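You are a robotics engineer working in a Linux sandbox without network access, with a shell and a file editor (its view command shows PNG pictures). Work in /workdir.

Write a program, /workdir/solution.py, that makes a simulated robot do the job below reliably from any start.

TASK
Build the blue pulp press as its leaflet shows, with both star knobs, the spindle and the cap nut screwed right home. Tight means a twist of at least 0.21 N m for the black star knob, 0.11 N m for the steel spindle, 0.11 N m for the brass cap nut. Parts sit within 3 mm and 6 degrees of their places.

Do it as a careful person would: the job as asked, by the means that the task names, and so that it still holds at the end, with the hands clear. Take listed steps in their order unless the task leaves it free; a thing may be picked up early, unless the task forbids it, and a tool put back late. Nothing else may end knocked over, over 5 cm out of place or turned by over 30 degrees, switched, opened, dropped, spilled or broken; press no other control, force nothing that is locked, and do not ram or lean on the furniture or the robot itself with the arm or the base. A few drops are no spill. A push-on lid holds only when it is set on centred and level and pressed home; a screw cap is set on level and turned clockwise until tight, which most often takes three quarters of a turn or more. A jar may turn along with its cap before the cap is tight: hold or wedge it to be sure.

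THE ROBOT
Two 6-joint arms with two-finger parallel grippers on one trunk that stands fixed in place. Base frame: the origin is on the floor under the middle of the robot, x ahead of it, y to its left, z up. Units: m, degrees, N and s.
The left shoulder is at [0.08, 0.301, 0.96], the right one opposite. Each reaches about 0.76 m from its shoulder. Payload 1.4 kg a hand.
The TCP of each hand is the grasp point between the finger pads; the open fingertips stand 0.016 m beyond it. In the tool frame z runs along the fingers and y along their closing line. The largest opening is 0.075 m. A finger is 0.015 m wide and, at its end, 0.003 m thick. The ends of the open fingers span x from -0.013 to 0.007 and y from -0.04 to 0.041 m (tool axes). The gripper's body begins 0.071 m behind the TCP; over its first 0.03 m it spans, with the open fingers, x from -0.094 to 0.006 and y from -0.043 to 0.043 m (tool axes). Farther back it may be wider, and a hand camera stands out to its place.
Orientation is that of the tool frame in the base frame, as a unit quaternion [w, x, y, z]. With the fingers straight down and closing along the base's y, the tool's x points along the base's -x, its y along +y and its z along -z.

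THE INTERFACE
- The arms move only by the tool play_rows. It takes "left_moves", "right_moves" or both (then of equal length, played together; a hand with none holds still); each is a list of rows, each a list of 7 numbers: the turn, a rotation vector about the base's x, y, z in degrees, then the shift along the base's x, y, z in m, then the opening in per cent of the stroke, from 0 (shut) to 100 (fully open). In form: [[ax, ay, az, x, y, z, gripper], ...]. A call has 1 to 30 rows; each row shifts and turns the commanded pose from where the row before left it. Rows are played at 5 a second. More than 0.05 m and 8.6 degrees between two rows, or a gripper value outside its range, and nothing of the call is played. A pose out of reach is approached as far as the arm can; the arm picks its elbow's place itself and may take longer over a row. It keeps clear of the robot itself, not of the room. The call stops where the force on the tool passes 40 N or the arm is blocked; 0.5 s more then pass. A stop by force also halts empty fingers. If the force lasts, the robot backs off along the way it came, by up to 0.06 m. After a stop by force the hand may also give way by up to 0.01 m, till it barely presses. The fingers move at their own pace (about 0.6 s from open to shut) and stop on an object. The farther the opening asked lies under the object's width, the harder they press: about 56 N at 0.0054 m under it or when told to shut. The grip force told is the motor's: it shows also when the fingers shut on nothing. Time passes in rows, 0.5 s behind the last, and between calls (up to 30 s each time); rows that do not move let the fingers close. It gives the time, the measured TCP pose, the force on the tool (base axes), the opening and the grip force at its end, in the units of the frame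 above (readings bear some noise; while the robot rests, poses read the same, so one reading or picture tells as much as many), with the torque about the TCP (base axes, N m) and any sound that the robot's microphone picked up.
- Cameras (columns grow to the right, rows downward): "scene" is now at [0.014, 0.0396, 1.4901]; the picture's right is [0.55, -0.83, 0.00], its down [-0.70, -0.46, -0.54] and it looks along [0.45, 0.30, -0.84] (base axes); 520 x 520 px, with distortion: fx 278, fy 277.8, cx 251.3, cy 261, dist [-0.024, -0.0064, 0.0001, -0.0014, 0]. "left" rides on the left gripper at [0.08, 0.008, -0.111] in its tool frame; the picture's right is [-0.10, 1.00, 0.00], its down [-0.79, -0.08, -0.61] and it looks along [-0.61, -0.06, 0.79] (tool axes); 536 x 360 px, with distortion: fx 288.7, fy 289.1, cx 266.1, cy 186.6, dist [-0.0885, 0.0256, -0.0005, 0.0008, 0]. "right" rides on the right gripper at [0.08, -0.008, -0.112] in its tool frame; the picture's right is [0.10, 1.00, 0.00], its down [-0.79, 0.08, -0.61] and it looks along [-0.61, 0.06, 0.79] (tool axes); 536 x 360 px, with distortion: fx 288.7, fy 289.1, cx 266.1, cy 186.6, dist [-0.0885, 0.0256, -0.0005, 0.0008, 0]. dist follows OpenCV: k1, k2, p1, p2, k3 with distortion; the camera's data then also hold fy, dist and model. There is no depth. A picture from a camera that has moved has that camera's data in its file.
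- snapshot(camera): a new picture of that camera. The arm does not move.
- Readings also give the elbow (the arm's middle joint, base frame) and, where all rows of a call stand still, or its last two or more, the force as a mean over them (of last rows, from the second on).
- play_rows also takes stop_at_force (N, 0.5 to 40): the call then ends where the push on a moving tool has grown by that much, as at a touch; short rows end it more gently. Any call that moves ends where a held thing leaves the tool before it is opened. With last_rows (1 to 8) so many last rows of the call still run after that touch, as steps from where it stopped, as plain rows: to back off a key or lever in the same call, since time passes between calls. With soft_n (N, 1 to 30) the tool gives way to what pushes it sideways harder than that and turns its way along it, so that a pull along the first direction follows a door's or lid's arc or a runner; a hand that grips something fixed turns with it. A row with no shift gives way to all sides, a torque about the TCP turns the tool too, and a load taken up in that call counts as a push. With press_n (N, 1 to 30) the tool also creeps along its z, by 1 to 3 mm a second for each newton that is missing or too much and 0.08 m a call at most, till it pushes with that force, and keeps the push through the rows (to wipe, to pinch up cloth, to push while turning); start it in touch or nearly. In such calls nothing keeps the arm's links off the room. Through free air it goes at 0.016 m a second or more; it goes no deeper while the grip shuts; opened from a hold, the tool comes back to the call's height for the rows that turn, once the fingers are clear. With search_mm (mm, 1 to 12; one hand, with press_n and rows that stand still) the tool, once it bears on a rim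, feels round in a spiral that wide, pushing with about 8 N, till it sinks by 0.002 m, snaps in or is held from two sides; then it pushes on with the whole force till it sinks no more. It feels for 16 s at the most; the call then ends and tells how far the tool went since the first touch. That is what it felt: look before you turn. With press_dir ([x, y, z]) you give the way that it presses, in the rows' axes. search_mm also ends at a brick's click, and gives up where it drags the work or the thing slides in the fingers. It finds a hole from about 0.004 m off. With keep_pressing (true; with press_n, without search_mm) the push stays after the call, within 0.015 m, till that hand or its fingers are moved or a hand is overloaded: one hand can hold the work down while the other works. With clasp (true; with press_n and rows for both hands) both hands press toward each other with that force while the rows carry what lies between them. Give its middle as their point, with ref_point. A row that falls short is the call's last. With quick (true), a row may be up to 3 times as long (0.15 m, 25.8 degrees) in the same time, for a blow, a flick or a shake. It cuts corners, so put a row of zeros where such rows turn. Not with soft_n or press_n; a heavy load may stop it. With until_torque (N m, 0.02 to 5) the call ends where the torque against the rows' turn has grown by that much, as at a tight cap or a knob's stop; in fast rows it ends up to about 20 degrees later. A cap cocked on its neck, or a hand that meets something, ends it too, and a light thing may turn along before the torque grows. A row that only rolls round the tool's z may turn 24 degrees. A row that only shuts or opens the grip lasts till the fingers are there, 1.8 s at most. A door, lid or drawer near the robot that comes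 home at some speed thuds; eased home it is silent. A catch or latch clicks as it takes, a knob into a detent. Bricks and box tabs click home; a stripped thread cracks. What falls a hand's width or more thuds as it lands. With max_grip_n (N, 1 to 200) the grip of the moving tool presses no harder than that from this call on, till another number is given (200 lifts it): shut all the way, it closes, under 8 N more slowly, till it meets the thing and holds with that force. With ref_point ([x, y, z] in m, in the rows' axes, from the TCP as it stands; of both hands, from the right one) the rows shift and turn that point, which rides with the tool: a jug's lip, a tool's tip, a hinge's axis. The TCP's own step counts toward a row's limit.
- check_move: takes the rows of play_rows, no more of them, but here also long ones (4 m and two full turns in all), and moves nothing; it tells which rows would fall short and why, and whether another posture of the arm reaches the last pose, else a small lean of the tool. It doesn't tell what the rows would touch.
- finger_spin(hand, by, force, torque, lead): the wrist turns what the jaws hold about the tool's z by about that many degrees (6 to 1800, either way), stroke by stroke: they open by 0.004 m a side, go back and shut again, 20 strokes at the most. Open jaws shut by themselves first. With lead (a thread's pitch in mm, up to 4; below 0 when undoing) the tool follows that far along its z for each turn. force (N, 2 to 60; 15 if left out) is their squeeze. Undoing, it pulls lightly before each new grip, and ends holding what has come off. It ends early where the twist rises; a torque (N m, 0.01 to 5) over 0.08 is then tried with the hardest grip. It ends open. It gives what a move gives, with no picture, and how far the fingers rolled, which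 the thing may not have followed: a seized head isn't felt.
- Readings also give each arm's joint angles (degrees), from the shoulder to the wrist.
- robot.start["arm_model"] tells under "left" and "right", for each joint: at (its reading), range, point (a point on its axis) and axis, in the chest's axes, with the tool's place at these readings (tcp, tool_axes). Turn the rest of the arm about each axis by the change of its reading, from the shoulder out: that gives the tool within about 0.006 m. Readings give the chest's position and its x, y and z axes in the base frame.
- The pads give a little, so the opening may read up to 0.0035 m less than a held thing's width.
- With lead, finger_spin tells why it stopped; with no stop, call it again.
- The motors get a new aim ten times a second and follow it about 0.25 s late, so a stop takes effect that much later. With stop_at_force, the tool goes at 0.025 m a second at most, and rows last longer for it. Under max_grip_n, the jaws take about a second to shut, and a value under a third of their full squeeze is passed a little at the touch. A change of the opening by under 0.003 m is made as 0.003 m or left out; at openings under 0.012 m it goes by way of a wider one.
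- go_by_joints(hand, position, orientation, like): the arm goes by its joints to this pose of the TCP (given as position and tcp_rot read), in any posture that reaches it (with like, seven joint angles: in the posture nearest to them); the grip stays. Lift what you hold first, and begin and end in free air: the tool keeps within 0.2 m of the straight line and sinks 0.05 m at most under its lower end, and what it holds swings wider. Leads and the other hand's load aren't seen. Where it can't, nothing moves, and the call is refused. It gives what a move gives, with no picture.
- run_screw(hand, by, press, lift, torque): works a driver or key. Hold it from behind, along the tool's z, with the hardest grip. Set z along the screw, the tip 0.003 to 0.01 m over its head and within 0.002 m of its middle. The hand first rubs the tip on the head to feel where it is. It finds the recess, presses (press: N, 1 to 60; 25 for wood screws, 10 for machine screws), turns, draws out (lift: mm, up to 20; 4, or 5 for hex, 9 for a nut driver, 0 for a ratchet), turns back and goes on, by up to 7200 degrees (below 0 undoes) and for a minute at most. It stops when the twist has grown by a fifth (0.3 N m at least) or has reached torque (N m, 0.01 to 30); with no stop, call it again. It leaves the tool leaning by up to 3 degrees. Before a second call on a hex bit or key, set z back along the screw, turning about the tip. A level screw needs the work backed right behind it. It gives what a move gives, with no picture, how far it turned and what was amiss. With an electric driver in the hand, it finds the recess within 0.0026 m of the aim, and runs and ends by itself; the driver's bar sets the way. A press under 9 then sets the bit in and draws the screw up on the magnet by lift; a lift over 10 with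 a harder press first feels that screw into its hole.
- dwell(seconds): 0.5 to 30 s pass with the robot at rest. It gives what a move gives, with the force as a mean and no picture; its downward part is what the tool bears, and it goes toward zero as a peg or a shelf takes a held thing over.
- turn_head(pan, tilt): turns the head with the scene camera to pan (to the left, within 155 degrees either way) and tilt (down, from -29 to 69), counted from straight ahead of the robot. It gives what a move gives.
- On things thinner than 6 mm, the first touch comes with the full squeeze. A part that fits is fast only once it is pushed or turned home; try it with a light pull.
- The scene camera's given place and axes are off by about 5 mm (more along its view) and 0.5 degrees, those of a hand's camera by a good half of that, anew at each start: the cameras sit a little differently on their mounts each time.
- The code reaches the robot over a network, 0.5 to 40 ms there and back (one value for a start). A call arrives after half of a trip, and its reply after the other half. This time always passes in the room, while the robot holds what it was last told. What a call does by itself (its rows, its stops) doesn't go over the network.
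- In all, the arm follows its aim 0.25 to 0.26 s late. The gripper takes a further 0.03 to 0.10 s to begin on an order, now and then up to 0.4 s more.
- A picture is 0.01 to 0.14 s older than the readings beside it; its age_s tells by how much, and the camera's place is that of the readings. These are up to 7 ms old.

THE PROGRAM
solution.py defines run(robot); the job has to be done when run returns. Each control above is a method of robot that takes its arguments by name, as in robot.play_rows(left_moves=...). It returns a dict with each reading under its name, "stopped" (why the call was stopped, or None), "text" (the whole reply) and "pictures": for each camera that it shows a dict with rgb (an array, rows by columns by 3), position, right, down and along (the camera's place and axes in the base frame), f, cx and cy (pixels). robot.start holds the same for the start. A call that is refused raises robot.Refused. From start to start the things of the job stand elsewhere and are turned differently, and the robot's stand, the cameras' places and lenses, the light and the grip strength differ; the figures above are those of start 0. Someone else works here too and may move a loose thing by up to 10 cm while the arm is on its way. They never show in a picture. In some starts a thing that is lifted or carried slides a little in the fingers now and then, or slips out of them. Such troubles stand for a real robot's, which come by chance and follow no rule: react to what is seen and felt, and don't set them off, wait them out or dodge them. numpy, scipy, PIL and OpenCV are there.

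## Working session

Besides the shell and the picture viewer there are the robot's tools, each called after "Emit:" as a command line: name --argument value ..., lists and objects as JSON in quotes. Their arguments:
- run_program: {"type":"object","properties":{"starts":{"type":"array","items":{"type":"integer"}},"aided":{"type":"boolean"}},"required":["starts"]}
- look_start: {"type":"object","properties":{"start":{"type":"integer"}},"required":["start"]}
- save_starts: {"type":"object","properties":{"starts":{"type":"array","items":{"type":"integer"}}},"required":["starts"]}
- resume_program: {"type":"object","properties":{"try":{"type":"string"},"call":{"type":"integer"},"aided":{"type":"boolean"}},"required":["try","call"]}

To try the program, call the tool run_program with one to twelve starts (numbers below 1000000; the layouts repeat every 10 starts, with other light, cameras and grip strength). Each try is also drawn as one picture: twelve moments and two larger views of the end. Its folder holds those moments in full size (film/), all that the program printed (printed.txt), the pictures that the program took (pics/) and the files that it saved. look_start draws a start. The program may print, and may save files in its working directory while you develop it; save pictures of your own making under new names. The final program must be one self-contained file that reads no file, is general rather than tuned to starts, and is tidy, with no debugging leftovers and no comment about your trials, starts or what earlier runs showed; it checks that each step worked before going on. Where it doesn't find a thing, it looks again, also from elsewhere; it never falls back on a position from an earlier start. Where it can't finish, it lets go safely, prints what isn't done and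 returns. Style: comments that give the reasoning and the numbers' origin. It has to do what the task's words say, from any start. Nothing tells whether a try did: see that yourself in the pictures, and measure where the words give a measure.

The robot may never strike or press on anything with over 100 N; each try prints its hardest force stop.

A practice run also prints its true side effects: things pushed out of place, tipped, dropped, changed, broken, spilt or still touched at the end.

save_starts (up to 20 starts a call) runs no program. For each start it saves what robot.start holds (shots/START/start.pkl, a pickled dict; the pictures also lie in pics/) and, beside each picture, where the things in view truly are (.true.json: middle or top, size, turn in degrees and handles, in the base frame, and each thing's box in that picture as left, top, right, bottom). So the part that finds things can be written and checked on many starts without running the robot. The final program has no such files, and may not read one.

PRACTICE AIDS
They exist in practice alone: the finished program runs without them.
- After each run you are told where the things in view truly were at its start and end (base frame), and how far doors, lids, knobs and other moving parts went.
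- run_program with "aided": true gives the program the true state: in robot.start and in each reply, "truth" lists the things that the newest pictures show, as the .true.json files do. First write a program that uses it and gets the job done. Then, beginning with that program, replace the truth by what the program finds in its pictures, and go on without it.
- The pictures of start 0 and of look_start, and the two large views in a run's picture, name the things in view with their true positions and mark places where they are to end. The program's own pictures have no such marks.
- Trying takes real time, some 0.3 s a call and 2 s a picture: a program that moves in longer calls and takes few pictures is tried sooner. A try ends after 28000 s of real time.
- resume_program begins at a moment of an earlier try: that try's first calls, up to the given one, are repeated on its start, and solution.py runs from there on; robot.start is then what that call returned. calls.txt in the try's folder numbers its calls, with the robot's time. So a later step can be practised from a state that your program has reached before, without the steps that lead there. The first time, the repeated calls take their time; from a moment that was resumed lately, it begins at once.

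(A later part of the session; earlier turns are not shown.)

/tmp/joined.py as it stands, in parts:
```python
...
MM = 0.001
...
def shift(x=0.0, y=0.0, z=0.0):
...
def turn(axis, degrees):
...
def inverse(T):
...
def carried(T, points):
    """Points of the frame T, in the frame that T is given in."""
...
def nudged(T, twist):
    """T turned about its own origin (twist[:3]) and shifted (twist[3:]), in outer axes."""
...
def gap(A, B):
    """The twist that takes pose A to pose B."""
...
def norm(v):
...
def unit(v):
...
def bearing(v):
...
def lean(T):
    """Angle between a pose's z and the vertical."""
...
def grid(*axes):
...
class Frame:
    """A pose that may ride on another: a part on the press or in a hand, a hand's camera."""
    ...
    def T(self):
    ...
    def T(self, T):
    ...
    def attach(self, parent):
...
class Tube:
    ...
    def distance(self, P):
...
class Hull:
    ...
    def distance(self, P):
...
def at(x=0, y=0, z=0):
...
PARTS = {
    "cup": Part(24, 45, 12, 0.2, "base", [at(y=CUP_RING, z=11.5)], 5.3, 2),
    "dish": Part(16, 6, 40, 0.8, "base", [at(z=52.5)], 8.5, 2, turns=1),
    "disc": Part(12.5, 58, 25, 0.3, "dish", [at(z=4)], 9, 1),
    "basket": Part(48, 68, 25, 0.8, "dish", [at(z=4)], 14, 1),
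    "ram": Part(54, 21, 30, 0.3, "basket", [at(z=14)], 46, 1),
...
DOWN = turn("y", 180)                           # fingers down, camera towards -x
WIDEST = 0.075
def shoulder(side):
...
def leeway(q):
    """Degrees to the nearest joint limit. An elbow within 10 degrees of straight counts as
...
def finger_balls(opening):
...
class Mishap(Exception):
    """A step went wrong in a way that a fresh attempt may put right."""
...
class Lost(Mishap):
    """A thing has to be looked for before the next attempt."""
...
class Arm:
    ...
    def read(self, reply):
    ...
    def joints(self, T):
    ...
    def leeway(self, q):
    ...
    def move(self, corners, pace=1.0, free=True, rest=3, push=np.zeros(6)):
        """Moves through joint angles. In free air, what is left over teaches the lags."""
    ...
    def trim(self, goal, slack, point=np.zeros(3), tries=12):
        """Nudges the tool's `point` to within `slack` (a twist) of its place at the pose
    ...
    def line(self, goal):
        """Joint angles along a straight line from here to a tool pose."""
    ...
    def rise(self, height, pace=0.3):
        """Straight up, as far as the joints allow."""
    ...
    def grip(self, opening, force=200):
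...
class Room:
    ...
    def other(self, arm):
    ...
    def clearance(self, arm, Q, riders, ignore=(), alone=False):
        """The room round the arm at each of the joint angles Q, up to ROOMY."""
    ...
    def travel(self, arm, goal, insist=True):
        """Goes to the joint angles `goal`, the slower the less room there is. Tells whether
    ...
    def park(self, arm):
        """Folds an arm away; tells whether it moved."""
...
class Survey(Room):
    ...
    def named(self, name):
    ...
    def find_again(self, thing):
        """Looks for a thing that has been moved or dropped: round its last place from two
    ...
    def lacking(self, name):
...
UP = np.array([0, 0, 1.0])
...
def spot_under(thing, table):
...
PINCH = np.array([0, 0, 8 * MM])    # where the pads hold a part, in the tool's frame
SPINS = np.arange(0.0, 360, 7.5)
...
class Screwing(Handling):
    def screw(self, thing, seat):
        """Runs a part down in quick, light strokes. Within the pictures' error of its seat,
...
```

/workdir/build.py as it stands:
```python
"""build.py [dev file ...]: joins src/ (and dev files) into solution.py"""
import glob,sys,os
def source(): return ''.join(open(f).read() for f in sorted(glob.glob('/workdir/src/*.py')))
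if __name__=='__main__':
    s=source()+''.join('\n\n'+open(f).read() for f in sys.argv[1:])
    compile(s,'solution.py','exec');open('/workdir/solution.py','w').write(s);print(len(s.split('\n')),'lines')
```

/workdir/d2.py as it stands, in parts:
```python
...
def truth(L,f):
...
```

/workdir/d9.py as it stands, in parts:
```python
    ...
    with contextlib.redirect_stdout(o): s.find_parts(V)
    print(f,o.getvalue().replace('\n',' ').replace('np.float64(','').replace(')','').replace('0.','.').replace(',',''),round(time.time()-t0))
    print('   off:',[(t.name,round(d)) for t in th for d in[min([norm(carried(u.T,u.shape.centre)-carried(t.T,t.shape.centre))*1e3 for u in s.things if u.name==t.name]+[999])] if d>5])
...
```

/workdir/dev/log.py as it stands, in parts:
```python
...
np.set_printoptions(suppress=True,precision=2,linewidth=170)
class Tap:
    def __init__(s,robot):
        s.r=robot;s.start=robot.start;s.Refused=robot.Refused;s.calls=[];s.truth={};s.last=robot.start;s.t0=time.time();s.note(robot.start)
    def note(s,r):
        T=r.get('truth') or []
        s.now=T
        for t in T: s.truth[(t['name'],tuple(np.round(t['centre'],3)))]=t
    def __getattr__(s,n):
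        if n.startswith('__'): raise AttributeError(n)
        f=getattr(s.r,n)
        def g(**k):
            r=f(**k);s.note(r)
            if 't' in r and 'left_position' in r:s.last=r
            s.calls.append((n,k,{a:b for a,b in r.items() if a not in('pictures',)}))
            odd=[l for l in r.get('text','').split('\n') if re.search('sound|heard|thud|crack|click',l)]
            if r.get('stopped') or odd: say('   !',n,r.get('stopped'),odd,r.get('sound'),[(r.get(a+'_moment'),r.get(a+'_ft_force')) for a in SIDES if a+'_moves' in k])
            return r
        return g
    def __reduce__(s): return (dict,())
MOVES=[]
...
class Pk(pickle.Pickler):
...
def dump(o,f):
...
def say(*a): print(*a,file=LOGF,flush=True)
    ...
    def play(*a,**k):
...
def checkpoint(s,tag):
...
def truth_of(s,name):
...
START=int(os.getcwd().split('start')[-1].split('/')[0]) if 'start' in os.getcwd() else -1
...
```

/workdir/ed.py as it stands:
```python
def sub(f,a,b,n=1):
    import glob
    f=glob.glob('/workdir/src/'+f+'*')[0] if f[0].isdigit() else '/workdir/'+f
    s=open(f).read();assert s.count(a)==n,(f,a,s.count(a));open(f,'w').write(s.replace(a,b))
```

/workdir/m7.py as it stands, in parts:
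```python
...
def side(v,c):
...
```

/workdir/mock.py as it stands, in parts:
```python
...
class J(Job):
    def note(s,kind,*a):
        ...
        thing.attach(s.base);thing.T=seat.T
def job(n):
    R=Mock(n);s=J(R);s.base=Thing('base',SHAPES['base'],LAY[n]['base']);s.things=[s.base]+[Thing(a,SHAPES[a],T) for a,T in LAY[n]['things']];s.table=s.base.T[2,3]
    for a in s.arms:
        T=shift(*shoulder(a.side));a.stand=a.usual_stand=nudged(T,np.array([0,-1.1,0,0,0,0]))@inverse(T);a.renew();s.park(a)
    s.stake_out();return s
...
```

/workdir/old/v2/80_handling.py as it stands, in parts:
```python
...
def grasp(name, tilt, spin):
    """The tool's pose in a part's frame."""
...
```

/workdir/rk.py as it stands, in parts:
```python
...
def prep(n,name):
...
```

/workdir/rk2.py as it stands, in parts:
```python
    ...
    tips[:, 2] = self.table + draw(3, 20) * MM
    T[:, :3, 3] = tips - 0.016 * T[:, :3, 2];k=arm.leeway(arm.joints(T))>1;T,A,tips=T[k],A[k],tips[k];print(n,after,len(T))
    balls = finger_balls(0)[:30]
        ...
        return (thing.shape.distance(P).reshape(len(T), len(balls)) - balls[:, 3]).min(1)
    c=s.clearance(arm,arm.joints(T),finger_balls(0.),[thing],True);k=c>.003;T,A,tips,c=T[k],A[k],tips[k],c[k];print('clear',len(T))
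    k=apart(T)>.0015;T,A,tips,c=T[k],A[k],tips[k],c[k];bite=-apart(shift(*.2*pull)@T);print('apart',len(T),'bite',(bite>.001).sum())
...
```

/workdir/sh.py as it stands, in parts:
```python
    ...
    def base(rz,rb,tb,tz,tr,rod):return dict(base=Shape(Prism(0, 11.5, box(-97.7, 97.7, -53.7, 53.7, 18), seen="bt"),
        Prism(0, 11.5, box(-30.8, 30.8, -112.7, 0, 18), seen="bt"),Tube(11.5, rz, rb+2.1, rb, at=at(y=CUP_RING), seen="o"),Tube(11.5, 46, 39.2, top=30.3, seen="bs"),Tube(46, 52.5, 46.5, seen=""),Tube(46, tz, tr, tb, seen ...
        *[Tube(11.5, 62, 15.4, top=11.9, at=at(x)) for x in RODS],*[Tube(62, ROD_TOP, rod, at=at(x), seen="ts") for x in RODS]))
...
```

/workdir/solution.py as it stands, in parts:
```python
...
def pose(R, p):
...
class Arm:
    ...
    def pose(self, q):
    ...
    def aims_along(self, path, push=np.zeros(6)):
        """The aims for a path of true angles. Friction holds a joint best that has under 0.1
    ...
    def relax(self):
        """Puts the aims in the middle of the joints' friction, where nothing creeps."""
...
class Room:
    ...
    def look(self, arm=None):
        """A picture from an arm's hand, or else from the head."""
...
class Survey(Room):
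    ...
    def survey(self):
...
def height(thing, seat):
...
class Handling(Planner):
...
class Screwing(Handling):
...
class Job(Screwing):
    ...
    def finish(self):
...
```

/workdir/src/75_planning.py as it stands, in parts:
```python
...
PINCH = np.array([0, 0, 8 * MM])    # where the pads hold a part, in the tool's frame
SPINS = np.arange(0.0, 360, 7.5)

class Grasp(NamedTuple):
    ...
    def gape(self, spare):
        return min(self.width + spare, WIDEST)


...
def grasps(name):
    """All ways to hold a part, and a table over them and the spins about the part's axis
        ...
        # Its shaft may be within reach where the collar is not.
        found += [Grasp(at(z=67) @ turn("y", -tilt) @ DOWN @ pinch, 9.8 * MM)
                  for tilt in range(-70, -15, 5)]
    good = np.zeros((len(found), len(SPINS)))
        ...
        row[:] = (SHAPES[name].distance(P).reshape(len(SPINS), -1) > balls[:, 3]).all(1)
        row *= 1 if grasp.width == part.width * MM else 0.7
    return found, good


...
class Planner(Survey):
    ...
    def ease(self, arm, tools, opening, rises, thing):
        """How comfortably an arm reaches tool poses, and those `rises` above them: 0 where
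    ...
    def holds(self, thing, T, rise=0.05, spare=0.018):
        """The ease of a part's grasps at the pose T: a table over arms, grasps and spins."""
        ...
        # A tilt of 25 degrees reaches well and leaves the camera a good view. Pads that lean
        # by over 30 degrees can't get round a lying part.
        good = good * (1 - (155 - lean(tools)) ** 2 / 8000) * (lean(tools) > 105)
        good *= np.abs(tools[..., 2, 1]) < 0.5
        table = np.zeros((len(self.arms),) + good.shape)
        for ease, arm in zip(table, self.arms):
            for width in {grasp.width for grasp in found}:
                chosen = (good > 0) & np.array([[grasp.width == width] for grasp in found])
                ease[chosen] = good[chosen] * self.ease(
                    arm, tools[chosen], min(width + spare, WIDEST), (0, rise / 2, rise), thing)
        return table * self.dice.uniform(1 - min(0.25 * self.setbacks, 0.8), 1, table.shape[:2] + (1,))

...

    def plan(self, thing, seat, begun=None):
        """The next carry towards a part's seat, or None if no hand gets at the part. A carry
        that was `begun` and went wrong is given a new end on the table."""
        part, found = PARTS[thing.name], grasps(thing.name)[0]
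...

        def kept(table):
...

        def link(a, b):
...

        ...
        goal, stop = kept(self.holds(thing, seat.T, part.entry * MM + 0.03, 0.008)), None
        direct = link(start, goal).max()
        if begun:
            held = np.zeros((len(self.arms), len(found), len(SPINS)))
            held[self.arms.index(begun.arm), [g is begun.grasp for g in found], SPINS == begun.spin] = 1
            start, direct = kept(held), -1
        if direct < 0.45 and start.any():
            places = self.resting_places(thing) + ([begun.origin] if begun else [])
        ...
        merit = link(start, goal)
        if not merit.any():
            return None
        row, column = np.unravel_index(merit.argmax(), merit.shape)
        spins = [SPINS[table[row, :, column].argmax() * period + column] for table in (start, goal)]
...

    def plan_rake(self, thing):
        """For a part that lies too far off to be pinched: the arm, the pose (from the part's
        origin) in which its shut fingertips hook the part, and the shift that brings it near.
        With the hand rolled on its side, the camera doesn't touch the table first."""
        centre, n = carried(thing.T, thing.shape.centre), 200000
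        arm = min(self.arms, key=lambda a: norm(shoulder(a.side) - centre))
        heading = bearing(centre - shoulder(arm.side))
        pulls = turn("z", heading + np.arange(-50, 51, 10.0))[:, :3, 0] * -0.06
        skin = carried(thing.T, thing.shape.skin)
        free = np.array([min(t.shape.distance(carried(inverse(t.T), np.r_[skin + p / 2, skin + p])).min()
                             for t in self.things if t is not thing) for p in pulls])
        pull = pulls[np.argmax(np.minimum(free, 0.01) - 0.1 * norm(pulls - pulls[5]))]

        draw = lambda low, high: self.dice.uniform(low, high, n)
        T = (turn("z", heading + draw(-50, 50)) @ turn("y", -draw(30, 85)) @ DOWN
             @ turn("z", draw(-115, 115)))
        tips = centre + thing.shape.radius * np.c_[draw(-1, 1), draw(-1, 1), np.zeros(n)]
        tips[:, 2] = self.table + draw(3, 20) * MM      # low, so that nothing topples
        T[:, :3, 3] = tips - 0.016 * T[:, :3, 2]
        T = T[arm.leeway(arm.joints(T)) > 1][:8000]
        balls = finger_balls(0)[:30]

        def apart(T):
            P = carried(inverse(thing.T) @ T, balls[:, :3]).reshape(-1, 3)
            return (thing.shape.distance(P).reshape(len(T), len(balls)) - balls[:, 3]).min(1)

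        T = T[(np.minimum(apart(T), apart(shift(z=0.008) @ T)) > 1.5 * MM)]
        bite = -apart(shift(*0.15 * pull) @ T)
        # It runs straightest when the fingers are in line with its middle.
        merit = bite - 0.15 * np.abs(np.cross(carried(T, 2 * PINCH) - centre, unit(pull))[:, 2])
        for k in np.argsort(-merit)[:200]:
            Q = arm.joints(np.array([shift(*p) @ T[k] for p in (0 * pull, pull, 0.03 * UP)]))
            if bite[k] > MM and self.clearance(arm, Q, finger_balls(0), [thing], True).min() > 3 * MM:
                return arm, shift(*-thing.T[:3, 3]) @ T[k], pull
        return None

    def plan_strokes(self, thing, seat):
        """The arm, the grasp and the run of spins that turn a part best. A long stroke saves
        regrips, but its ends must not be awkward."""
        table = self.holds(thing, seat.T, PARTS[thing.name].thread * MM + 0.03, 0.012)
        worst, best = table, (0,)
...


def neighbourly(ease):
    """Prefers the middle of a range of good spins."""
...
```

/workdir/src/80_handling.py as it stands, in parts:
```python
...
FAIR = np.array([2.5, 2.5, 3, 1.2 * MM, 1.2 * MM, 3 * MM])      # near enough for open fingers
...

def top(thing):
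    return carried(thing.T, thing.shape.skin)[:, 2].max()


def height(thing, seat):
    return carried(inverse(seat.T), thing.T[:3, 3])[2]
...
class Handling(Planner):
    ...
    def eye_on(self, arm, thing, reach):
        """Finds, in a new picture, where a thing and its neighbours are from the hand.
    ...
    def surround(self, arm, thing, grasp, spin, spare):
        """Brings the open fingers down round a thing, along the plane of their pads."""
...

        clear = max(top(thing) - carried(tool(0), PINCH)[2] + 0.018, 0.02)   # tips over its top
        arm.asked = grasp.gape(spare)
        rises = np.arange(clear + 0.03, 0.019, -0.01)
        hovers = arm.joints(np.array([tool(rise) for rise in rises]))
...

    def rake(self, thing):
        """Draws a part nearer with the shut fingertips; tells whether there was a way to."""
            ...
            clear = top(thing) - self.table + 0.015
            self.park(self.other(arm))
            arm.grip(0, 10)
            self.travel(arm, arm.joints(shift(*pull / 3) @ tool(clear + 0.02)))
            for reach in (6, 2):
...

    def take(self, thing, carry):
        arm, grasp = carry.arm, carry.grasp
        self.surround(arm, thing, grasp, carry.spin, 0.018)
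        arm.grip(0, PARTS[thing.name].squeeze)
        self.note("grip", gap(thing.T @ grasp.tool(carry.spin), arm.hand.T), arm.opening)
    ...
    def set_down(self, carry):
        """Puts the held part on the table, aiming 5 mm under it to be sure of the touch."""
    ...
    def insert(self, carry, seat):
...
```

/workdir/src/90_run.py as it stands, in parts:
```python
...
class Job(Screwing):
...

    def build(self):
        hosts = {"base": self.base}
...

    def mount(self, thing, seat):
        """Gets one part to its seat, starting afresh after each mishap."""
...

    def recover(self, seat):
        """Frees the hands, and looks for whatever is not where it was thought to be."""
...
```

```bash
cd /workdir && sed -i 's/k=arm.leeway(arm.joints(T))>1;T,A,tips=T\[k\],A\[k\],tips\[k\];print(n,after,len(T))/k=np.flatnonzero(arm.leeway(arm.joints(T))>1);print(n,after,len(k));k=k[:60000];T,A,tips=T[k],A[k],tips[k]/; s/c=s.clearance(arm,arm.joints(T),finger_balls(0.),\[thing\],True);k/c=np.concatenate([s.clearance(arm,arm.joints(x),finger_balls(0.),[thing],True) for x in np.array_split(T,40)]);k/' rk2.py && python3 rk2.py
```

```text
2 0 151023
clear 2216
apart 1212 bite 9
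[  6.  43. 110.] [ -8. -22.  -0.] 4.2 15 [ 10.  89.  25.  25.  81. 101.] [4.] [-8.85]
[ 32.  58. -29.] [ -8. -22.  -0.] 1.8 12 [ 10.  87.  29.  14.  57. -53.] [6.] [0.45]
[ 29.  68. -64.] [ -6. -23.   2.] 1.8 5 [ 11.  79.  60. -22.  57. -79.] [6.] [-15.76]
[  3.  43. 115.] [ -6. -24.  -1.] 1.6 14 [ 11.  86.  31.  21.  83. 107.] [4.] [-13.36]
[ 11.  58. 112.] [ 14. -23.   2.] 1.5 7 [  8.  92.  30.   3.  73. 100.] [7.] [-5.44]
[ 26.  54. -21.] [-18. -26.  -2.] 1.4 3 [ 11.  84.  33.  15.  64. -41.] [5.] [3.28]
[ 7. 51. 93.] [ -3. -27.  -7.] 1.4 9 [ 9. 88. 33. 11. 77. 83.] [4.] [-9.92]
[ 1. 55. 90.] [  3. -25.  -3.] 1.3 4 [10. 84. 43. -0. 83. 85.] [2.] [-9.43]
[ 36.  68. -60.] [ -9. -27.  -1.] 1.0 13 [  9.  81.  55. -15.  49. -80.] [8.] [-13.18]
[ 10.  50. 111.] [-17. -29.   1.] 1.0 16 [ 8. 81. 47.  5. 75. 98.] [7.] [-11.45]
2 1 151023
clear 625
apart 363 bite 6
[  6.  43. 110.] [ -8. -22.  -0.] 4.2 10 [ 10.  89.  25.  25.  81. 101.] [4.] [-8.85]
[ 32.  58. -29.] [ -8. -22.  -0.] 1.8 7 [ 10.  87.  29.  14.  57. -53.] [6.] [0.45]
[ 29.  68. -64.] [ -6. -23.   2.] 1.8 5 [ 11.  79.  60. -22.  57. -79.] [6.] [-18.1]
[  3.  43. 115.] [ -6. -24.  -1.] 1.6 6 [ 11.  86.  31.  21.  83. 107.] [4.] [-13.36]
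[ 11.  58. 112.] [ 14. -23.   2.] 1.5 7 [  8.  92.  30.   3.  73. 100.] [7.] [-18.23]
[ 36.  68. -60.] [ -9. -27.  -1.] 1.0 13 [  9.  81.  55. -15.  49. -80.] [8.] [-13.18]
[ 10.  50. 111.] [-17. -29.   1.] 1.0 5 [ 8. 81. 47.  5. 75. 98.] [7.] [-13.87]
[ 46.  67. -67.] [ -3. -25.  -3.] 0.9 11 [  7.  92.  30.   8.  39. -98.] [6.] [-2.68]
[ 35.  54. -68.] [  2. -25.  -2.] 0.6 4 [ 11.  89.  27.  19.  57. -96.] [3.] [-6.26]
[ 36.  59. -28.] [ -9. -22.   3.] 0.6 10 [  9.  89.  26.  16.  53. -54.] [8.] [4.25]
9 0 103255
clear 4057
apart 2619 bite 17
[-9. 45. 87.] [-20.  -3.  -6.] 3.4 5 [  8.  87.  29.  20.  86. -91.] [4.] [-10.92]
[10. 56. 79.] [-16. -11.  -5.] 3.3 8 [ 13.  90.  32.   5. 105. -69.] [3.] [-14.74]
[ 31.  50. -62.] [-22.   6.  -4.] 3.1 6 [  8.  87.  31.  19. 115.  85.] [6.] [-10.63]
[ 31.  56. -78.] [-16.  -9.  -4.] 2.9 7 [ 10.  83.  44.   3. 119.  99.] [4.] [-7.83]
[ 6. 56. 19.] [-19.  -5.  -1.] 2.1 6 [  8.  86.  33.   6.  98. -14.] [3.] [-19.37]
[ 37.  64. -77.] [-20.   3.  -3.] 2.1 4 [ 11.  83.  51.  -9. 128.  99.] [2.] [-12.79]
[ 7. 55. 98.] [-17.  11.  -3.] 2.0 7 [ 10.  84.  45.  -3. 100. -91.] [2.] [-14.6]
[ 9. 57. 73.] [-19.  -2.  -2.] 1.7 10 [ 12.  86.  40.   0. 103. -64.] [4.] [-8.63]
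[-5. 47. 91.] [-18. -11.  -4.] 1.6 10 [  9.  85.  37.  12.  90. -91.] [3.] [-12.52]
[ 21.  55. -42.] [-17.  -9.  -1.] 1.5 4 [  8.  85.  36.   8. 109.  57.] [2.] [-10.43]
9 1 103255
clear 1620
apart 1025 bite 5
[10. 56. 79.] [-16. -11.  -5.] 3.3 8 [ 13.  90.  32.   5. 105. -69.] [3.] [-14.74]
[ 37.  64. -77.] [-20.   3.  -3.] 2.1 3 [ 11.  83.  51.  -9. 128.  99.] [2.] [-12.79]
[ 9. 57. 73.] [-19.  -2.  -2.] 1.7 3 [ 12.  86.  40.   0. 103. -64.] [4.] [-8.63]
[ 17.  58. 106.] [-21.  11.  -2.] 1.4 4 [ 13.  88.  42.  -4. 111. -92.] [6.] [-13.91]
[ 9. 57. 50.] [-17. -16.  -1.] 1.3 7 [ 12.  89.  30.   7. 103. -41.] [8.] [-11.87]
[11. 57. 74.] [-16. -20.  -1.] 0.8 11 [ 14.  90.  30.   6. 106. -62.] [8.] [-11.33]
[ 45.  65. -62.] [-24.  16.  -0.] 0.5 5 [ 12.  86.  41.   2. 135.  91.] [9.] [-14.97]
[ 47.  63. -65.] [-17.  19.   0.] 0.0 5 [ 11.  92.  26.  14. 135.  97.] [5.] [-15.09]
[ 45.  60. -73.] [-26.   2.  -0.] 0.0 8 [ 12.  86.  38.  11. 133. 106.] [9.] [-13.89]
[ 35.  66. -79.] [-10. -17.  -0.] 0.0 4 [ 13.  86.  47. -10. 129. 100.] [4.] [-10.42]
```

```bash
cd /workdir && cat > rk3.py <<'EOF'
from rk import *
for after in (0,1):
  s,thing=prep(2,'spindle') if after else (lambda s:(s,s.named('spindle')[0]))(job(2));arm=s.arms[1]
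  for yaw in (0,-15,-32):
    X=shift(*spot_under(thing,0))@turn('z',yaw+0.)@shift(*-spot_under(thing,0))@thing.T
    for z in (47,67,80):
        t,sp=grid(np.arange(-90,-5,5.),SPINS);T=X@turn('z',sp)@at(z=z)@turn('y',-t)@DOWN@shift(*-PINCH);Q=arm.joints(T);L=arm.leeway(Q);k=(L>0)&(lean(T)>100);T,Q,L,t,sp=T[k],Q[k],L[k],t[k],sp[k]
        if not len(T): print(after,yaw,z,'none');continue
        c=s.clearance(arm,Q,finger_balls(.022 if z>50 else .04),[thing],True)
        print(after,yaw,z,[(t[i],sp[i],round(L[i]),round(c[i]*1e3)) for i in np.argsort(-np.minimum(c*1e3,L))[:4]])
EOF
python3 rk3.py | sed 's/np.float64//g'
```

```text
0 0 47 [((-50.0), (225.0), 10, -4), ((-40.0), (232.5), 31, -5), ((-45.0), (232.5), 26, -5), ((-55.0), (232.5), 2, -5)]
0 0 67 [((-55.0), (225.0), 16, 2), ((-60.0), (232.5), 9, 2), ((-55.0), (232.5), 23, 2), ((-50.0), (232.5), 31, -2)]
0 0 80 [((-60.0), (225.0), 14, 2), ((-65.0), (232.5), 5, 2), ((-60.0), (232.5), 21, 2), ((-55.0), (225.0), 26, 0)]
0 -15 47 [((-40.0), (217.5), 12, -3), ((-35.0), (217.5), 23, -3), ((-30.0), (225.0), 31, -4), ((-35.0), (225.0), 25, -4)]
0 -15 67 [((-45.0), (217.5), 18, 3), ((-45.0), (225.0), 21, 2), ((-40.0), (217.5), 28, 2), ((-40.0), (225.0), 30, 1)]
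0 -15 80 [((-50.0), (210.0), 9, 4), ((-50.0), (217.5), 15, 3), ((-40.0), (180.0), 12, 2), ((-45.0), (225.0), 30, 1)]
0 -32 47 [((-30.0), (232.5), 5, -16), ((-25.0), (210.0), 25, -18), ((-30.0), (225.0), 9, -18), ((-25.0), (217.5), 23, -19)]
0 -32 67 [((-40.0), (150.0), 0, -16), ((-40.0), (157.5), 4, -17), ((-30.0), (232.5), 25, -17), ((-40.0), (165.0), 6, -18)]
0 -32 80 [((-25.0), (210.0), 43, -18), ((-40.0), (120.0), 4, -18), ((-40.0), (127.5), 9, -18), ((-40.0), (135.0), 13, -18)]
1 0 47 [((-25.0), (210.0), 31, -20), ((-25.0), (202.5), 26, -20), ((-30.0), (195.0), 12, -21), ((-35.0), (225.0), 33, -22)]
1 0 67 [((-35.0), (187.5), 2, -10), ((-30.0), (202.5), 33, -16), ((-30.0), (195.0), 26, -17), ((-45.0), (202.5), 7, -18)]
1 0 80 [((-50.0), (202.5), 2, -9), ((-55.0), (210.0), 1, -11), ((-25.0), (217.5), 44, -16), ((-35.0), (187.5), 16, -17)]
1 -15 47 [((-40.0), (210.0), 6, -24), ((-20.0), (225.0), 36, -24), ((-30.0), (180.0), 9, -25), ((-25.0), (180.0), 21, -25)]
1 -15 67 [((-35.0), (172.5), 6, -9), ((-30.0), (172.5), 21, -12), ((-30.0), (165.0), 14, -13), ((-30.0), (157.5), 5, -14)]
1 -15 80 [((-45.0), (195.0), 12, -9), ((-35.0), (172.5), 19, -11), ((-35.0), (165.0), 11, -12), ((-30.0), (165.0), 25, -14)]
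1 -32 47 [((-25.0), (120.0), 11, -19), ((-30.0), (142.5), 11, -20), ((-30.0), (150.0), 14, -20), ((-30.0), (135.0), 8, -20)]
1 -32 67 [((-40.0), (150.0), 0, -16), ((-40.0), (157.5), 4, -17), ((-40.0), (172.5), 8, -19), ((-35.0), (142.5), 18, -19)]
1 -32 80 [((-40.0), (120.0), 4, -18), ((-40.0), (127.5), 9, -18), ((-40.0), (135.0), 13, -18), ((-40.0), (142.5), 16, -19)]
```

```bash
cd /workdir && cat > e.py <<'EOF'
from ed import sub
f='/workdir/src/75_planning.py';s=open(f).read();i=s.index('    def plan_rake(self');j=s.index('    def plan_strokes(self')
s=s[:i]+'''    def plan_rake(self, thing):
        """For a part that lies too far off to be pinched: an arm, and the poses of its shut
        fingertips (from the part's origin) at the start and the end of a stroke that draws
        the part nearer. With the hand rolled on its side, its camera stays off the table."""
        centre, n = carried(thing.T, thing.shape.centre), 12000
        arm = min(self.arms, key=lambda a: norm(shoulder(a.side) - centre))
        heading, skin = bearing(centre - shoulder(arm.side)), carried(thing.T, thing.shape.skin)
        draw = lambda low, high: self.dice.uniform(low, high, n)
        balls, options = finger_balls(0), []

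        def apart(P, other=thing):
            return other.shape.distance(carried(inverse(other.T), P.reshape(-1, 3))).reshape(P.shape[:-1])

        for aside in (0, -25, 25, -50, 50):
            pull = -0.045 * turn("z", heading + aside)[:3, 0]
            tips = centre + 1.2 * thing.shape.radius * np.c_[draw(-1, 1), draw(-1, 1), np.zeros(n)]
            tips[:, 2] = self.table + draw(3, 15) * MM      # low, so that nothing topples
            tips = tips[(apart(tips) > 4 * MM) & (apart(tips + pull / 4) < 0)]
            swept = np.r_[skin + pull / 2, skin + pull]
            if not len(tips) or min(apart(swept, t).min() for t in self.things if t is not thing) < 0:
                continue
            T = (shift(*self.dice.choice(tips, n).T) @ turn("z", heading + draw(-50, 50))
                 @ turn("y", -draw(30, 75)) @ DOWN @ turn("z", draw(-115, 115)))
            # The hand ends steeper than it began, so that the wrist stays where it is.
            ends = nudged(T, np.r_[18 * turn("z", heading)[:3, 1], pull])
            over = shift(z=top(thing) - self.table + 0.015) @ T
            stages = np.array([over, T, nudged(T, gap(T, ends) / 2), ends]) @ inverse(TIP)
            stages = stages[:, arm.leeway(arm.joints(stages)).min(0) > 2]
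            room = (apart(carried(stages[1], balls[:30, :3])) - balls[:30, 3]).min(1)
            stages = stages[:, room > 2 * MM][:, :600]
            if stages.size:
                room = np.min([self.clearance(arm, Q, balls, [thing], True) for Q in arm.joints(stages)], 0)
                # It runs straightest when the fingers are in line with its middle.
                tips = (stages[1] @ TIP)[:, :3, 3]
                merit = (np.minimum(room, 8 * MM) - (room < 2 * MM) - 0.3 * (tips[:, 2] - self.table)
                         - 0.2 * np.abs(np.cross(tips - centre, unit(pull))[:, 2]))
                eased = self.holds(thing, shift(*pull) @ thing.T).max()
                options.append((merit.max() + 0.02 * eased - 1e-4 * abs(aside), stages[1::2, merit.argmax()]))
        merit, stroke = max(options, key=lambda option: option[0], default=(-1, None))
        return (arm, *(shift(*-thing.T[:3, 3]) @ stroke)) if merit > -0.5 else None

'''+s[j:]
open(f,'w').write(s)
sub('75','''SPINS = np.arange''','''TIP = shift(z=0.016)                # the fingers' ends
SPINS = np.arange''')
sub('75','''        found += [Grasp(at(z=67) @ turn("y", -tilt) @ DOWN @ pinch, 9.8 * MM)
                  for tilt in range(-70, -15, 5)]''','''        found += [Grasp(at(z=68) @ turn("y", -tilt) @ DOWN @ at(z=-11), SHAFT)
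                  for tilt in range(-70, -15, 5)]''')
sub('75','''SPINS = np.arange''','''SHAFT = 9.8 * MM                    # of the spindle, between its collar and its tip
SPINS = np.arange''')
sub('75','''        return min(self.width + spare, WIDEST)
''','''        return min(self.width + (spare / 2 if self.width == SHAFT else spare), WIDEST)
''')
sub('75','''        # by over 30 degrees can't get round a lying part.''','''        # by over 30 degrees can't get round a lying part, but for a shaft that has room under it.''')
sub('75','''        good *= np.abs(tools[..., 2, 1]) < 0.5
''','''        good *= np.abs(tools[..., 2, 1]) < [[0.8 if g.width == SHAFT else 0.5] for g in found]
''')
sub('75','''            for width in {grasp.width for grasp in found}:
                chosen = (good > 0) & np.array([[grasp.width == width] for grasp in found])
                ease[chosen] = good[chosen] * self.ease(
                    arm, tools[chosen], min(width + spare, WIDEST), (0, rise / 2, rise), thing)''','''            for gape in {grasp.gape(spare) for grasp in found}:
                chosen = (good > 0) & np.array([[grasp.gape(spare) == gape] for grasp in found])
                ease[chosen] = good[chosen] * self.ease(arm, tools[chosen], gape, (0, rise / 2, rise), thing)''')
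sub('75','''    def plan(self, thing, seat, begun=None):
        """The next carry towards a part's seat, or None if no hand gets at the part. A carry
        that was `begun` and went wrong is given a new end on the table."""''','''    def plan(self, thing, seat, begun=None, early=False):
        """The next carry towards a part's seat, or None if no hand gets at the part. It ends
        on the table if it's too `early` for the part, or if it was `begun` and went wrong."""''')
sub('75','''        direct = link(start, goal).max()
''','''        direct = -1 if begun or early else link(start, goal).max()
''')
sub('75','''            start, direct = kept(held), -1
''','''            start = kept(held)
''')
sub('75','''        if not merit.any():
            return None
''','''        if not merit.any() or (stop is None and direct < 0):
            return None
''')
sub('75','''def neighbourly(ease):''','''def top(thing):
    return carried(thing.T, thing.shape.skin)[:, 2].max()


def neighbourly(ease):''')
sub('80','''def top(thing):
    return carried(thing.T, thing.shape.skin)[:, 2].max()


''','')
f='/workdir/src/80_handling.py';s=open(f).read();i=s.index('    def rake(self');j=s.index('    def take(self')
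s=s[:i]+'''    def rake(self, thing, arm, hook, end):
        """Draws a part nearer with the shut fingertips."""
        tool = lambda T, rise: shift(*thing.T[:3, 3] + rise * UP) @ T
        clear, tip = top(thing) - self.table + 0.015, TIP[:3, 3]
        pull = ((end - hook) @ TIP)[:3, 3]
        self.park(self.other(arm))
        arm.grip(0, 10)
        self.travel(arm, arm.joints(tool(hook, clear)))
        for reach in (6, 2):
            if self.eye_on(arm, thing, reach) < 0.3:
                raise Lost(thing, f"the {thing.name} is not where it was")
            arm.trim(tool(hook, clear), FAIR, tip, 5)
        arm.move(arm.line(tool(hook, 0)), 0.2, free=False)
        arm.trim(tool(hook, -MM), FAIR * [2, 2, 2, 1.5, 1.5, 0.4], tip, 4)
        arm.move(arm.line(tool(end, -MM)), 0.2, free=False)
        arm.move(arm.line(shift(*-pull / 15) @ arm.hand.T), 0.2, free=False)
        thing.T = shift(*pull) @ thing.T
        arm.rise(clear + 0.02)
        self.find_again(thing)

'''+s[j:]
open(f,'w').write(s)
f='/workdir/src/90_run.py';s=open(f).read();i=s.index('    def build(self');j=s.index('    def recover(self')
s=s[:i]+'''    def order(self):
        """The parts and their seats, in the order of the leaflet."""
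        hosts = {"base": self.base}
        for name, part in PARTS.items():
            if self.lacking(name):
                raise Mishap(f"a {name} is nowhere to be seen")
            # Of two like parts, each goes to the rod on its own side.
            alike = sorted(self.named(name), key=lambda t: t.T[:3, 3] @ self.base.T[:3, 0])
            for thing, place in zip(alike, part.seats):
                yield thing, Frame(place, hosts[part.host])
                hosts[name] = thing

    def hemmed_in(self, steps):
        """The parts that no hand will get at with ease, once the press has grown to their turn."""
        places, found = {thing: thing.local for thing, _ in steps}, []
        for thing, seat in steps:
            found += [thing] * int(self.holds(thing, thing.T).max() < 0.12)
            thing.local = seat.T
        for thing, place in places.items():
            thing.local = place
        return found

    def build(self):
        steps = list(self.order())
        awkward = self.hemmed_in(steps)
        for thing, seat in steps:
            if thing in awkward:
                self.persevere(lambda: thing not in self.hemmed_in(steps) or self.fetch(thing, seat),
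                               thing, seat, 5)
        for thing, seat in steps:
            if not self.persevere(lambda: self.advance(thing, seat), thing, seat, 12):
                raise Mishap(f"the {thing.name} could not be fitted")
            self.placed.append(thing.name)

    def persevere(self, step, thing, seat, tries):
        """Repeats a step till it reports success, starting afresh after each mishap."""
        trouble, self.setbacks = None, 0
        for _ in range(tries):
            try:
                if trouble:
                    self.recover(seat)
                    trouble = None
                if step():
                    return True
            except Mishap as mishap:
                trouble, self.setbacks = mishap, self.setbacks + 1
                print(f"{mishap}; trying again".capitalize())
                self.note("mishap", mishap)
                if isinstance(mishap, Lost) and mishap.thing not in self.missing:
                    self.missing.append(mishap.thing)
        if trouble:
            self.recover(seat)
        return False

    def fetch(self, thing, seat):
        """Moves a part to a handier place before its turn. Tells whether that is all that
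        can be done for it now."""
        self.carry = self.plan(thing, seat, early=True)
        if self.carry:
            self.take(thing, self.carry)
            self.set_down(self.carry)
            return True
        stroke = self.plan_rake(thing)
        if stroke:
            self.rake(thing, *stroke)
        return not stroke

    def advance(self, thing, seat):
        """One carry, and the screwing if it was the last. Tells whether the part is home."""
        if thing not in self.started:
            self.carry = self.plan(thing, seat)
            if self.carry is None:
                stroke = not thing.parent and self.plan_rake(thing)
                if not stroke:
                    raise Lost(thing, f"no hand gets at the {thing.name}")
                self.rake(thing, *stroke)
                return False
            self.take(thing, self.carry)
            if self.carry.stop is not None:
                self.set_down(self.carry)
                return False
            self.insert(self.carry, seat)
            self.started.append(thing)
        if PARTS[thing.name].thread:
            self.screw(thing, seat)
        return True

'''+s[j:]
open(f,'w').write(s)
sub('80','''        arm, grasp = carry.arm, carry.grasp
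        self.surround(''','''        arm, grasp = carry.arm, carry.grasp
        self.park(self.other(arm))
        self.surround(''')
sub('85','''        self.park(self.other(arm))
        self.surround(''','''        self.surround(''')
sub('80','''        self.park(self.other(arm))
        self.surround(''','''        self.surround(''')
sub('80','''        arm.asked = grasp.gape(spare)
''','''        self.park(self.other(arm))
        arm.asked = grasp.gape(spare)
''')
s=open('/workdir/mock.py').read();i=s.index('    def mount(');j=s.index('def job(n)')
s=s[:i]+'''    def advance(s,thing,seat):
        if thing.name in os.environ.get('N',thing.name).split(','):
            try:return Job.advance(s,thing,seat)
            except (Mishap,Stop) as e:
                print('FAIL',thing.name,e)
                for a in s.arms:a.held=None
        thing.attach(s.base);thing.T=seat.T;return True
    def rake(s,thing,arm,a,b): print('RAKE',thing.name,arm.joints(shift(*thing.T[:3,3])@a).round(),((a@TIP)[:3,3]*1e3).round(),(((b-a)@TIP)[:3,3]*1e3).round(),end=' | ');Job.rake(s,thing,arm,a,b)
'''+s[j:]
open('/workdir/mock.py','w').write(s)
EOF
python3 e.py && python3 build.py && (N=spindle,wheel,nut python3 mock.py 2 3 8 4 5 > /tmp/o0 & N=spindle,wheel,nut python3 mock.py 9 0 1 6 7 > /tmp/o1; wait); cat /tmp/o0 /tmp/o1
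```

```text
2439 lines
layout 2
sta -1 0.29 0.62 | pla spindle 0.39 1 205 225.0 180.0 False | sta 0.43 0.39 0.59 | pla spindle 0.43 1 210 225.0 232.5 True | str spindle 0.38 1 60 180.0 127.5 | pla wheel 0.97 1 40 22.5 195.0 True | pla nut 0.86 1 40 60.0 187.5 True | str nut 0.48 1 60 255.0 120.0 |   t 671 calls 274 pics 48 cpu 26
layout 3
sta 0.03 0.28 0.6 | pla spindle 0.37 1 180 180.0 202.5 False | pla spindle 0.59 1 65 337.5 157.5 True | str spindle 0.39 1 30 172.5 112.5 | pla wheel 0.97 1 40 75.0 7.5 True | pla nut 0.89 1 30 7.5 22.5 True | str nut 0.49 1 55 90.0 127.5 |   t 656 calls 262 pics 48 cpu 12
layout 8
sta 0.16 0.23 0.57 | pla spindle 0.27 1 -60 187.5 180.0 False | pla spindle 0.57 1 70 7.5 82.5 True | str spindle 0.38 1 60 172.5 127.5 | pla wheel 0.98 1 35 7.5 120.0 True | pla nut 0.87 1 35 60.0 120.0 True | str nut 0.49 1 60 187.5 127.5 |   t 657 calls 265 pics 48 cpu 14
layout 4
sta 0.38 0.37 0.6 | pla spindle 0.38 1 195 202.5 232.5 True | str spindle 0.39 1 60 187.5 135.0 | pla wheel 0.98 1 35 22.5 180.0 True | pla nut 0.87 1 35 75.0 180.0 True | str nut 0.48 1 55 240.0 120.0 |   t 626 calls 243 pics 44 cpu 18
layout 5
sta 0.32 0.36 0.6 | pla spindle 0.61 1 185 150.0 157.5 False | pla spindle 0.6 1 65 352.5 157.5 True | str spindle 0.39 1 60 187.5 135.0 | pla wheel 0.99 1 35 30.0 45.0 True | pla nut 0.87 1 35 22.5 45.0 True | str nut 0.48 1 55 105.0 120.0 |   t 648 calls 252 pics 47 cpu 17
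layout 9
sta 0.0 0.36 0.6 | pla spindle 0.62 0 185 172.5 157.5 False | pla spindle 0.6 0 65 15.0 7.5 True | str spindle 0.48 0 15 112.5 135.0 | FAIL wheel no hand gets at the wheel
pla nut 0.88 0 30 30.0 165.0 True | str nut 0.5 0 40 210.0 135.0 |   t 587 calls 234 pics 38 cpu 21
layout 0
sta 0.42 0.39 0.6 | pla spindle 0.42 0 -45 180.0 292.5 True | str spindle 0.48 0 5 82.5 135.0 | pla wheel 1.0 0 25 0.0 7.5 True | pla nut 0.89 0 30 45.0 75.0 True | str nut 0.5 0 35 105.0 135.0 |   t 621 calls 240 pics 44 cpu 17
layout 1
sta 0.3 0.28 0.6 | pla spindle 0.3 1 215 180.0 225.0 True | str spindle 0.42 1 20 157.5 97.5 | pla wheel 1.0 1 25 0.0 135.0 True | pla nut 0.9 1 25 52.5 135.0 True | str nut 0.49 1 55 202.5 135.0 |   t 630 calls 253 pics 44 cpu 23
layout 6
sta -1 0.26 0.58 | pla spindle 0.32 0 190 142.5 165.0 False | pla spindle 0.58 1 65 337.5 157.5 True | str spindle 0.43 0 20 120.0 105.0 | pla wheel 0.88 1 55 60.0 45.0 True | pla nut 0.76 1 50 105.0 30.0 True | str nut 0.5 0 50 45.0 135.0 |   t 696 calls 290 pics 48 cpu 17
layout 7
sta 0.0 0.32 0.6 | pla spindle 0.48 1 185 150.0 157.5 False | pla spindle 0.6 1 65 352.5 157.5 True | str spindle 0.39 0 60 127.5 135.0 | pla wheel 0.95 1 40 37.5 45.0 True | pla nut 0.85 1 40 45.0 45.0 True | str nut 0.49 0 60 45.0 127.5 |   t 653 calls 258 pics 47 cpu 15
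```

```bash
cd /workdir && cat > e.py <<'EOF'
from ed import sub
sub('75','''        good *= np.abs(tools[..., 2, 1]) < [[0.8 if g.width == SHAFT else 0.5] for g in found]
''','''        good *= np.abs(tools[..., 2, 1]) < [[0.8 * (lean(T) > 45) if g.width == SHAFT else 0.5] for g in found]
''')
sub('75','''else 0.7
''','''else 0.5 if grasp.width == SHAFT else 0.9
''')
sub('75','''            if stages.size:
''','''            self.note("rk", aside, len(tips), len(room), stages.shape)
            if stages.size:
''')
sub('75','''                eased = self''','''                self.note("rk", room.max())
                eased = self''')
EOF
python3 e.py; cat > rk2.py <<'EOF'
from rk import *
os.environ['K']='rk'
for n,name in((2,'spindle'),(9,'wheel')):
  for after in (0,1):
    s,thing=prep(n,name) if after else (lambda s:(s,s.named(name)[0]))(job(n))
    t0=time.time();p=s.plan_rake(thing);print(n,after,p and p[0].joints(shift(*thing.T[:3,3])@np.array(p[1:])),time.time()-t0)
EOF
python3 rk2.py
```

```text
rk 0 164 1440 (4, 0, 4, 4) | rk -25 271 1614 (4, 5, 4, 4) | rk -0.0 | rk 25 117 1326 (4, 2, 4, 4) | rk -0.03 | rk -50 332 1447 (4, 23, 4, 4) | rk 0.0 | rk 50 108 1298 (4, 10, 4, 4) | rk -0.03 | 2 0 None 0.5329561233520508
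rk 0 164 1440 (4, 0, 4, 4) | rk -25 271 1614 (4, 5, 4, 4) | rk -0.0 | rk 25 117 1326 (4, 2, 4, 4) | rk -0.03 | rk -50 332 1447 (4, 23, 4, 4) | rk -0.01 | rk 50 108 1298 (4, 10, 4, 4) | rk -0.03 | 2 1 None 0.4342341423034668
rk 0 572 1095 (4, 0, 4, 4) | rk -25 576 1055 (4, 0, 4, 4) | rk 25 567 1138 (4, 0, 4, 4) | rk -50 614 842 (4, 5, 4, 4) | rk -0.04 | rk 50 552 828 (4, 6, 4, 4) | rk -0.02 | 9 0 None 0.3523857593536377
rk 0 572 1095 (4, 0, 4, 4) | rk -25 576 1055 (4, 0, 4, 4) | rk 25 567 1138 (4, 0, 4, 4) | rk -50 614 842 (4, 5, 4, 4) | rk -0.04 | rk 50 552 828 (4, 6, 4, 4) | rk -0.04 | 9 1 None 0.31868791580200195
```

```bash
cd /workdir && cat > e.py <<'EOF'
from ed import sub
sub('75','''thing.shape.centre), 12000''','''thing.shape.centre), 60000''')
sub('75','''(apart(tips + pull / 4) < 0)]''','''(apart(tips + np.outer([0.2, 0.3, 0.4], pull)[:, None]).min(0) < 0)]''')
sub('75','''room > 2 * MM][:, :600]''','''room > MM][:, :600]''')
sub('75','''self.note("rk", room.max())''','''self.note("rk", room.max()*1e3)''')
EOF
python3 e.py; python3 rk2.py
```

```text
rk 0 2156 6550 (4, 12, 4, 4) | rk -9.46 | rk -25 3027 7725 (4, 258, 4, 4) | rk 15.08 | rk 25 1242 5845 (4, 11, 4, 4) | rk -24.37 | rk -50 3389 6954 (4, 600, 4, 4) | rk 14.64 | rk 50 1433 5775 (4, 600, 4, 4) | rk -0.76 | 2 0 [[  7.77  87.48  36.06   4.57  43.28 -82.25]
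 [  9.57  86.3   25.87  34.39  46.49 -83.21]] 2.6234264373779297
rk 0 2156 6550 (4, 12, 4, 4) | rk -9.46 | rk -25 3027 7725 (4, 258, 4, 4) | rk 12.86 | rk 25 1242 5845 (4, 11, 4, 4) | rk -26.68 | rk -50 3389 6954 (4, 600, 4, 4) | rk 10.55 | rk 50 1433 5775 (4, 600, 4, 4) | rk -26.06 | 2 1 [[  7.77  87.48  36.06   4.57  43.28 -82.25]
 [  9.57  86.3   25.87  34.39  46.49 -83.21]] 2.8746485710144043
rk 0 5000 5248 (4, 34, 4, 4) | rk 3.29 | rk -25 5172 4914 (4, 30, 4, 4) | rk 0.6 | rk 25 5048 5122 (4, 33, 4, 4) | rk -2.04 | rk -50 5162 3910 (4, 178, 4, 4) | rk 8.96 | rk 50 5213 3867 (4, 154, 4, 4) | rk 5.01 | 9 0 [[  9.11  83.05  43.96   6.64 117.79 109.26]
 [  9.13  82.9   31.44  37.66 116.77 110.11]] 1.8812463283538818
rk 0 5000 5248 (4, 34, 4, 4) | rk -3.0 | rk -25 5172 4914 (4, 30, 4, 4) | rk -3.62 | rk 25 5048 5122 (4, 33, 4, 4) | rk 0.46 | rk -50 5162 3910 (4, 178, 4, 4) | rk 6.09 | rk 50 5213 3867 (4, 154, 4, 4) | rk -11.02 | 9 1 [[ 15.21  88.5   42.17  -9.83 128.71  88.92]
 [ 11.7   83.99  36.52  17.99 124.35  88.65]] 1.823021650314331
```

```bash
cd /workdir && cat > e.py <<'EOF'
from ed import sub
sub('75','''            self.note("rk", aside, len(tips), len(room), stages.shape)
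''','')
sub('75','''                self.note("rk", room.max()*1e3)
''','')
sub('dev/log.py','''            r=f(**k);s.note(r)
''','''            if time.time()-s.t0>LIMIT[0]: LIMIT[0]+=200;raise Done('wall limit')
            r=f(**k);s.note(r)
''')
sub('dev/log.py','class Tap:','class Done(Exception):pass\nLIMIT=[3600]\nclass Tap:')
sub('dev/log.py',"if r.get('stopped') or odd:","if r.get('stopped') or odd or 'out of reach' in r.get('text',''):")
EOF
python3 e.py; cat > dev/t_go.py <<'EOF'
_advance=Job.advance
def advance(s,thing,seat):
    r=_advance(s,thing,seat)
    if r: say('   truth',truth_of(s,thing.name));checkpoint(s,thing.name)
    if r and thing.name==STRESS.get(START): stress(s,thing,seat,np.arange(2,40,2.5))
    return r
Job.advance=advance
def stress(s,thing,seat,levels):
    arm,grasp,spins=s.plan_strokes(thing,seat)
    s.surround(arm,thing,grasp,spins[0]-bearing((inverse(seat.T)@thing.T)[:3,0]),0.014)
    axis=pose(seat.T[:3,:3],thing.T[:3,3]);arm.grip(0,56);T0=arm.hand.T;k=arm.name
    try:
      for a in levels:
        q=arm.joints(axis@grasp.tool(spins[0]-a));arm.play(arm.aims_along([q]),3);r=s.robot.last
        say('   stress',a,'turned',round(-bearing((arm.hand.T@inverse(T0))[:3,0]),1),'M',r[k+'_moment'],'F',r[k+'_ft_force'],'w',arm.opening)
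    except Halted:pass
    arm.relax();arm.grip(grasp.gape(.014));s.eye_on(arm,thing,1);say('   truth',truth_of(s,thing.name),truth_of(s,'base'));arm.rise(.045)
_screw=Screwing.screw
def screw(s,thing,seat):
    say('   truth before',truth_of(s,thing.name));_screw(s,thing,seat)
Screwing.screw=screw
_check=Handling.check_seat
def check_seat(s,arms,thing,seat,rise):
    try:_check(s,arms,thing,seat,rise)
    except Mishap as e:
        say('   truth',truth_of(s,thing.name))
        if thing.name not in LENIENT:raise
        say('   lenient',e);thing.T=seat.T@shift(z=height(thing,seat))
    if thing.name in LENIENT:
        for a in s.arms:s.look(a)
        t=truth_of(s,thing.name);say('   truth',t)
        if thing.name=='spindle' and t and not rise: thing.T=seat.T@shift(z=t[0][0][2]-.74-.043-.127)
Handling.check_seat=check_seat
_order=Job.order
Job.order=lambda s:[x for x in _order(s) if x[0].name not in SKIP.get(START,())]
_eye=Handling.eye_on
def eye_on(s,arm,thing,reach):
    r=_eye(s,arm,thing,reach)
    if thing.parent: say('   true z',[c[0][2] for c in truth_of(s,thing.name)])
    return r
Handling.eye_on=eye_on
def run(robot):
    R=Tap(robot);s=None
    try:
        s=Job(R);V=s.survey()
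        dump(dict(s=s,V=V,truth=list(R.truth.values()),moves=MOVES),'log.pkl');checkpoint(s,'survey')
        say([(t.name,t.T[:3,3].round(3).tolist()) for t in s.things])
        s.build()
    except Done as e:say('done',e)
    except Exception: say(traceback.format_exc())
    try: s.finish()
    except Exception: say(traceback.format_exc())
    dump(dict(moves=MOVES,calls=R.calls),'calls.pkl')
EOF
cat > dev/cfg.py <<'EOF'
LIMIT[0]=3600
LOW=('cup','dish','disc','basket','ram')
SKIP={42:LOW+('knob',),49:LOW+('knob',),46:LOW+('knob',),43:LOW+('knob',),40:('cup','knob'),41:LOW}
STRESS={43:'spindle',46:'spindle',42:'nut',49:'nut',40:'nut'}
LENIENT=('spindle','wheel','nut')
EOF
N=wheel python3 mock.py 9; python3 build.py dev/log.py dev/t_go.py dev/cfg.py; python3 -m pyflakes solution.py 2>&1 | head
```

```text
layout 9
RAKE wheel [ 10.  84.  46.  -3.  97. -81.] [-18.   2.   7.] [-45.   4.  -0.] |   t 6 calls 3 pics 0 cpu 5
2609 lines
python3.13: No module named pyflakes
Traceback (most recent call last):
  File "/workdir/mock.py", line 55, in <module>
    try:s.build();s.finish()
        ~~~~~~~^^
  File "/tmp/joined.py", line 2333, in build
    self.persevere(lambda: thing not in self.hemmed_in(steps) or self.fetch(thing, seat),
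    ~~~~~~~~~~~~~~^^^^^^^^^^^^^^^^^^^^^^^^^^^^^^^^^^^^^^^^^^^^^^^^^^^^^^^^^^^^^^^^^^^^^^^
                   thing, seat, 5)
                   ^^^^^^^^^^^^^^^
  File "/tmp/joined.py", line 2348, in persevere
    if step():
       ~~~~^^
  File "/tmp/joined.py", line 2333, in <lambda>
    self.persevere(lambda: thing not in self.hemmed_in(steps) or self.fetch(thing, seat),
                                                                 ~~~~~~~~~~^^^^^^^^^^^^^
  File "/tmp/joined.py", line 2370, in fetch
    self.rake(thing, *stroke)
    ~~~~~~~~~^^^^^^^^^^^^^^^^
  File "/workdir/mock.py", line 46, in rake
    def rake(s,thing,arm,a,b): print('RAKE',thing.name,arm.joints(shift(*thing.T[:3,3])@a).round(),((a@TIP)[:3,3]*1e3).round(),(((b-a)@TIP)[:3,3]*1e3).round(),end=' | ');Job.rake(s,thing,arm,a,b)
                                                                                                                                                                          ~~~~~~~~^^^^^^^^^^^^^^^^^
  File "/tmp/joined.py", line 2006, in rake
    arm.grip(0, 10)
    ~~~~~~~~^^^^^^^
  File "/tmp/joined.py", line 1182, in grip
    self.play([], 1, max_grip_n=force)
    ~~~~~~~~~^^^^^^^^^^^^^^^^^^^^^^^^^
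  File "/tmp/joined.py", line 1067, in play
    reply = self.robot.play_rows(**{self.name + "_moves": part}, **options)
  File "/workdir/mock.py", line 25, in play_rows
    s.r[nm+'_tcp_rot']=[w,x,y,z];s.r[nm+'_position']=T[:3,3];s.r[nm+'_grip_width']=max(row[6]*.00075,s.width)if row[6]==0 else row[6]*.00075
                                                                                                     ^^^^^^^
AttributeError: 'Mock' object has no attribute 'width'
```

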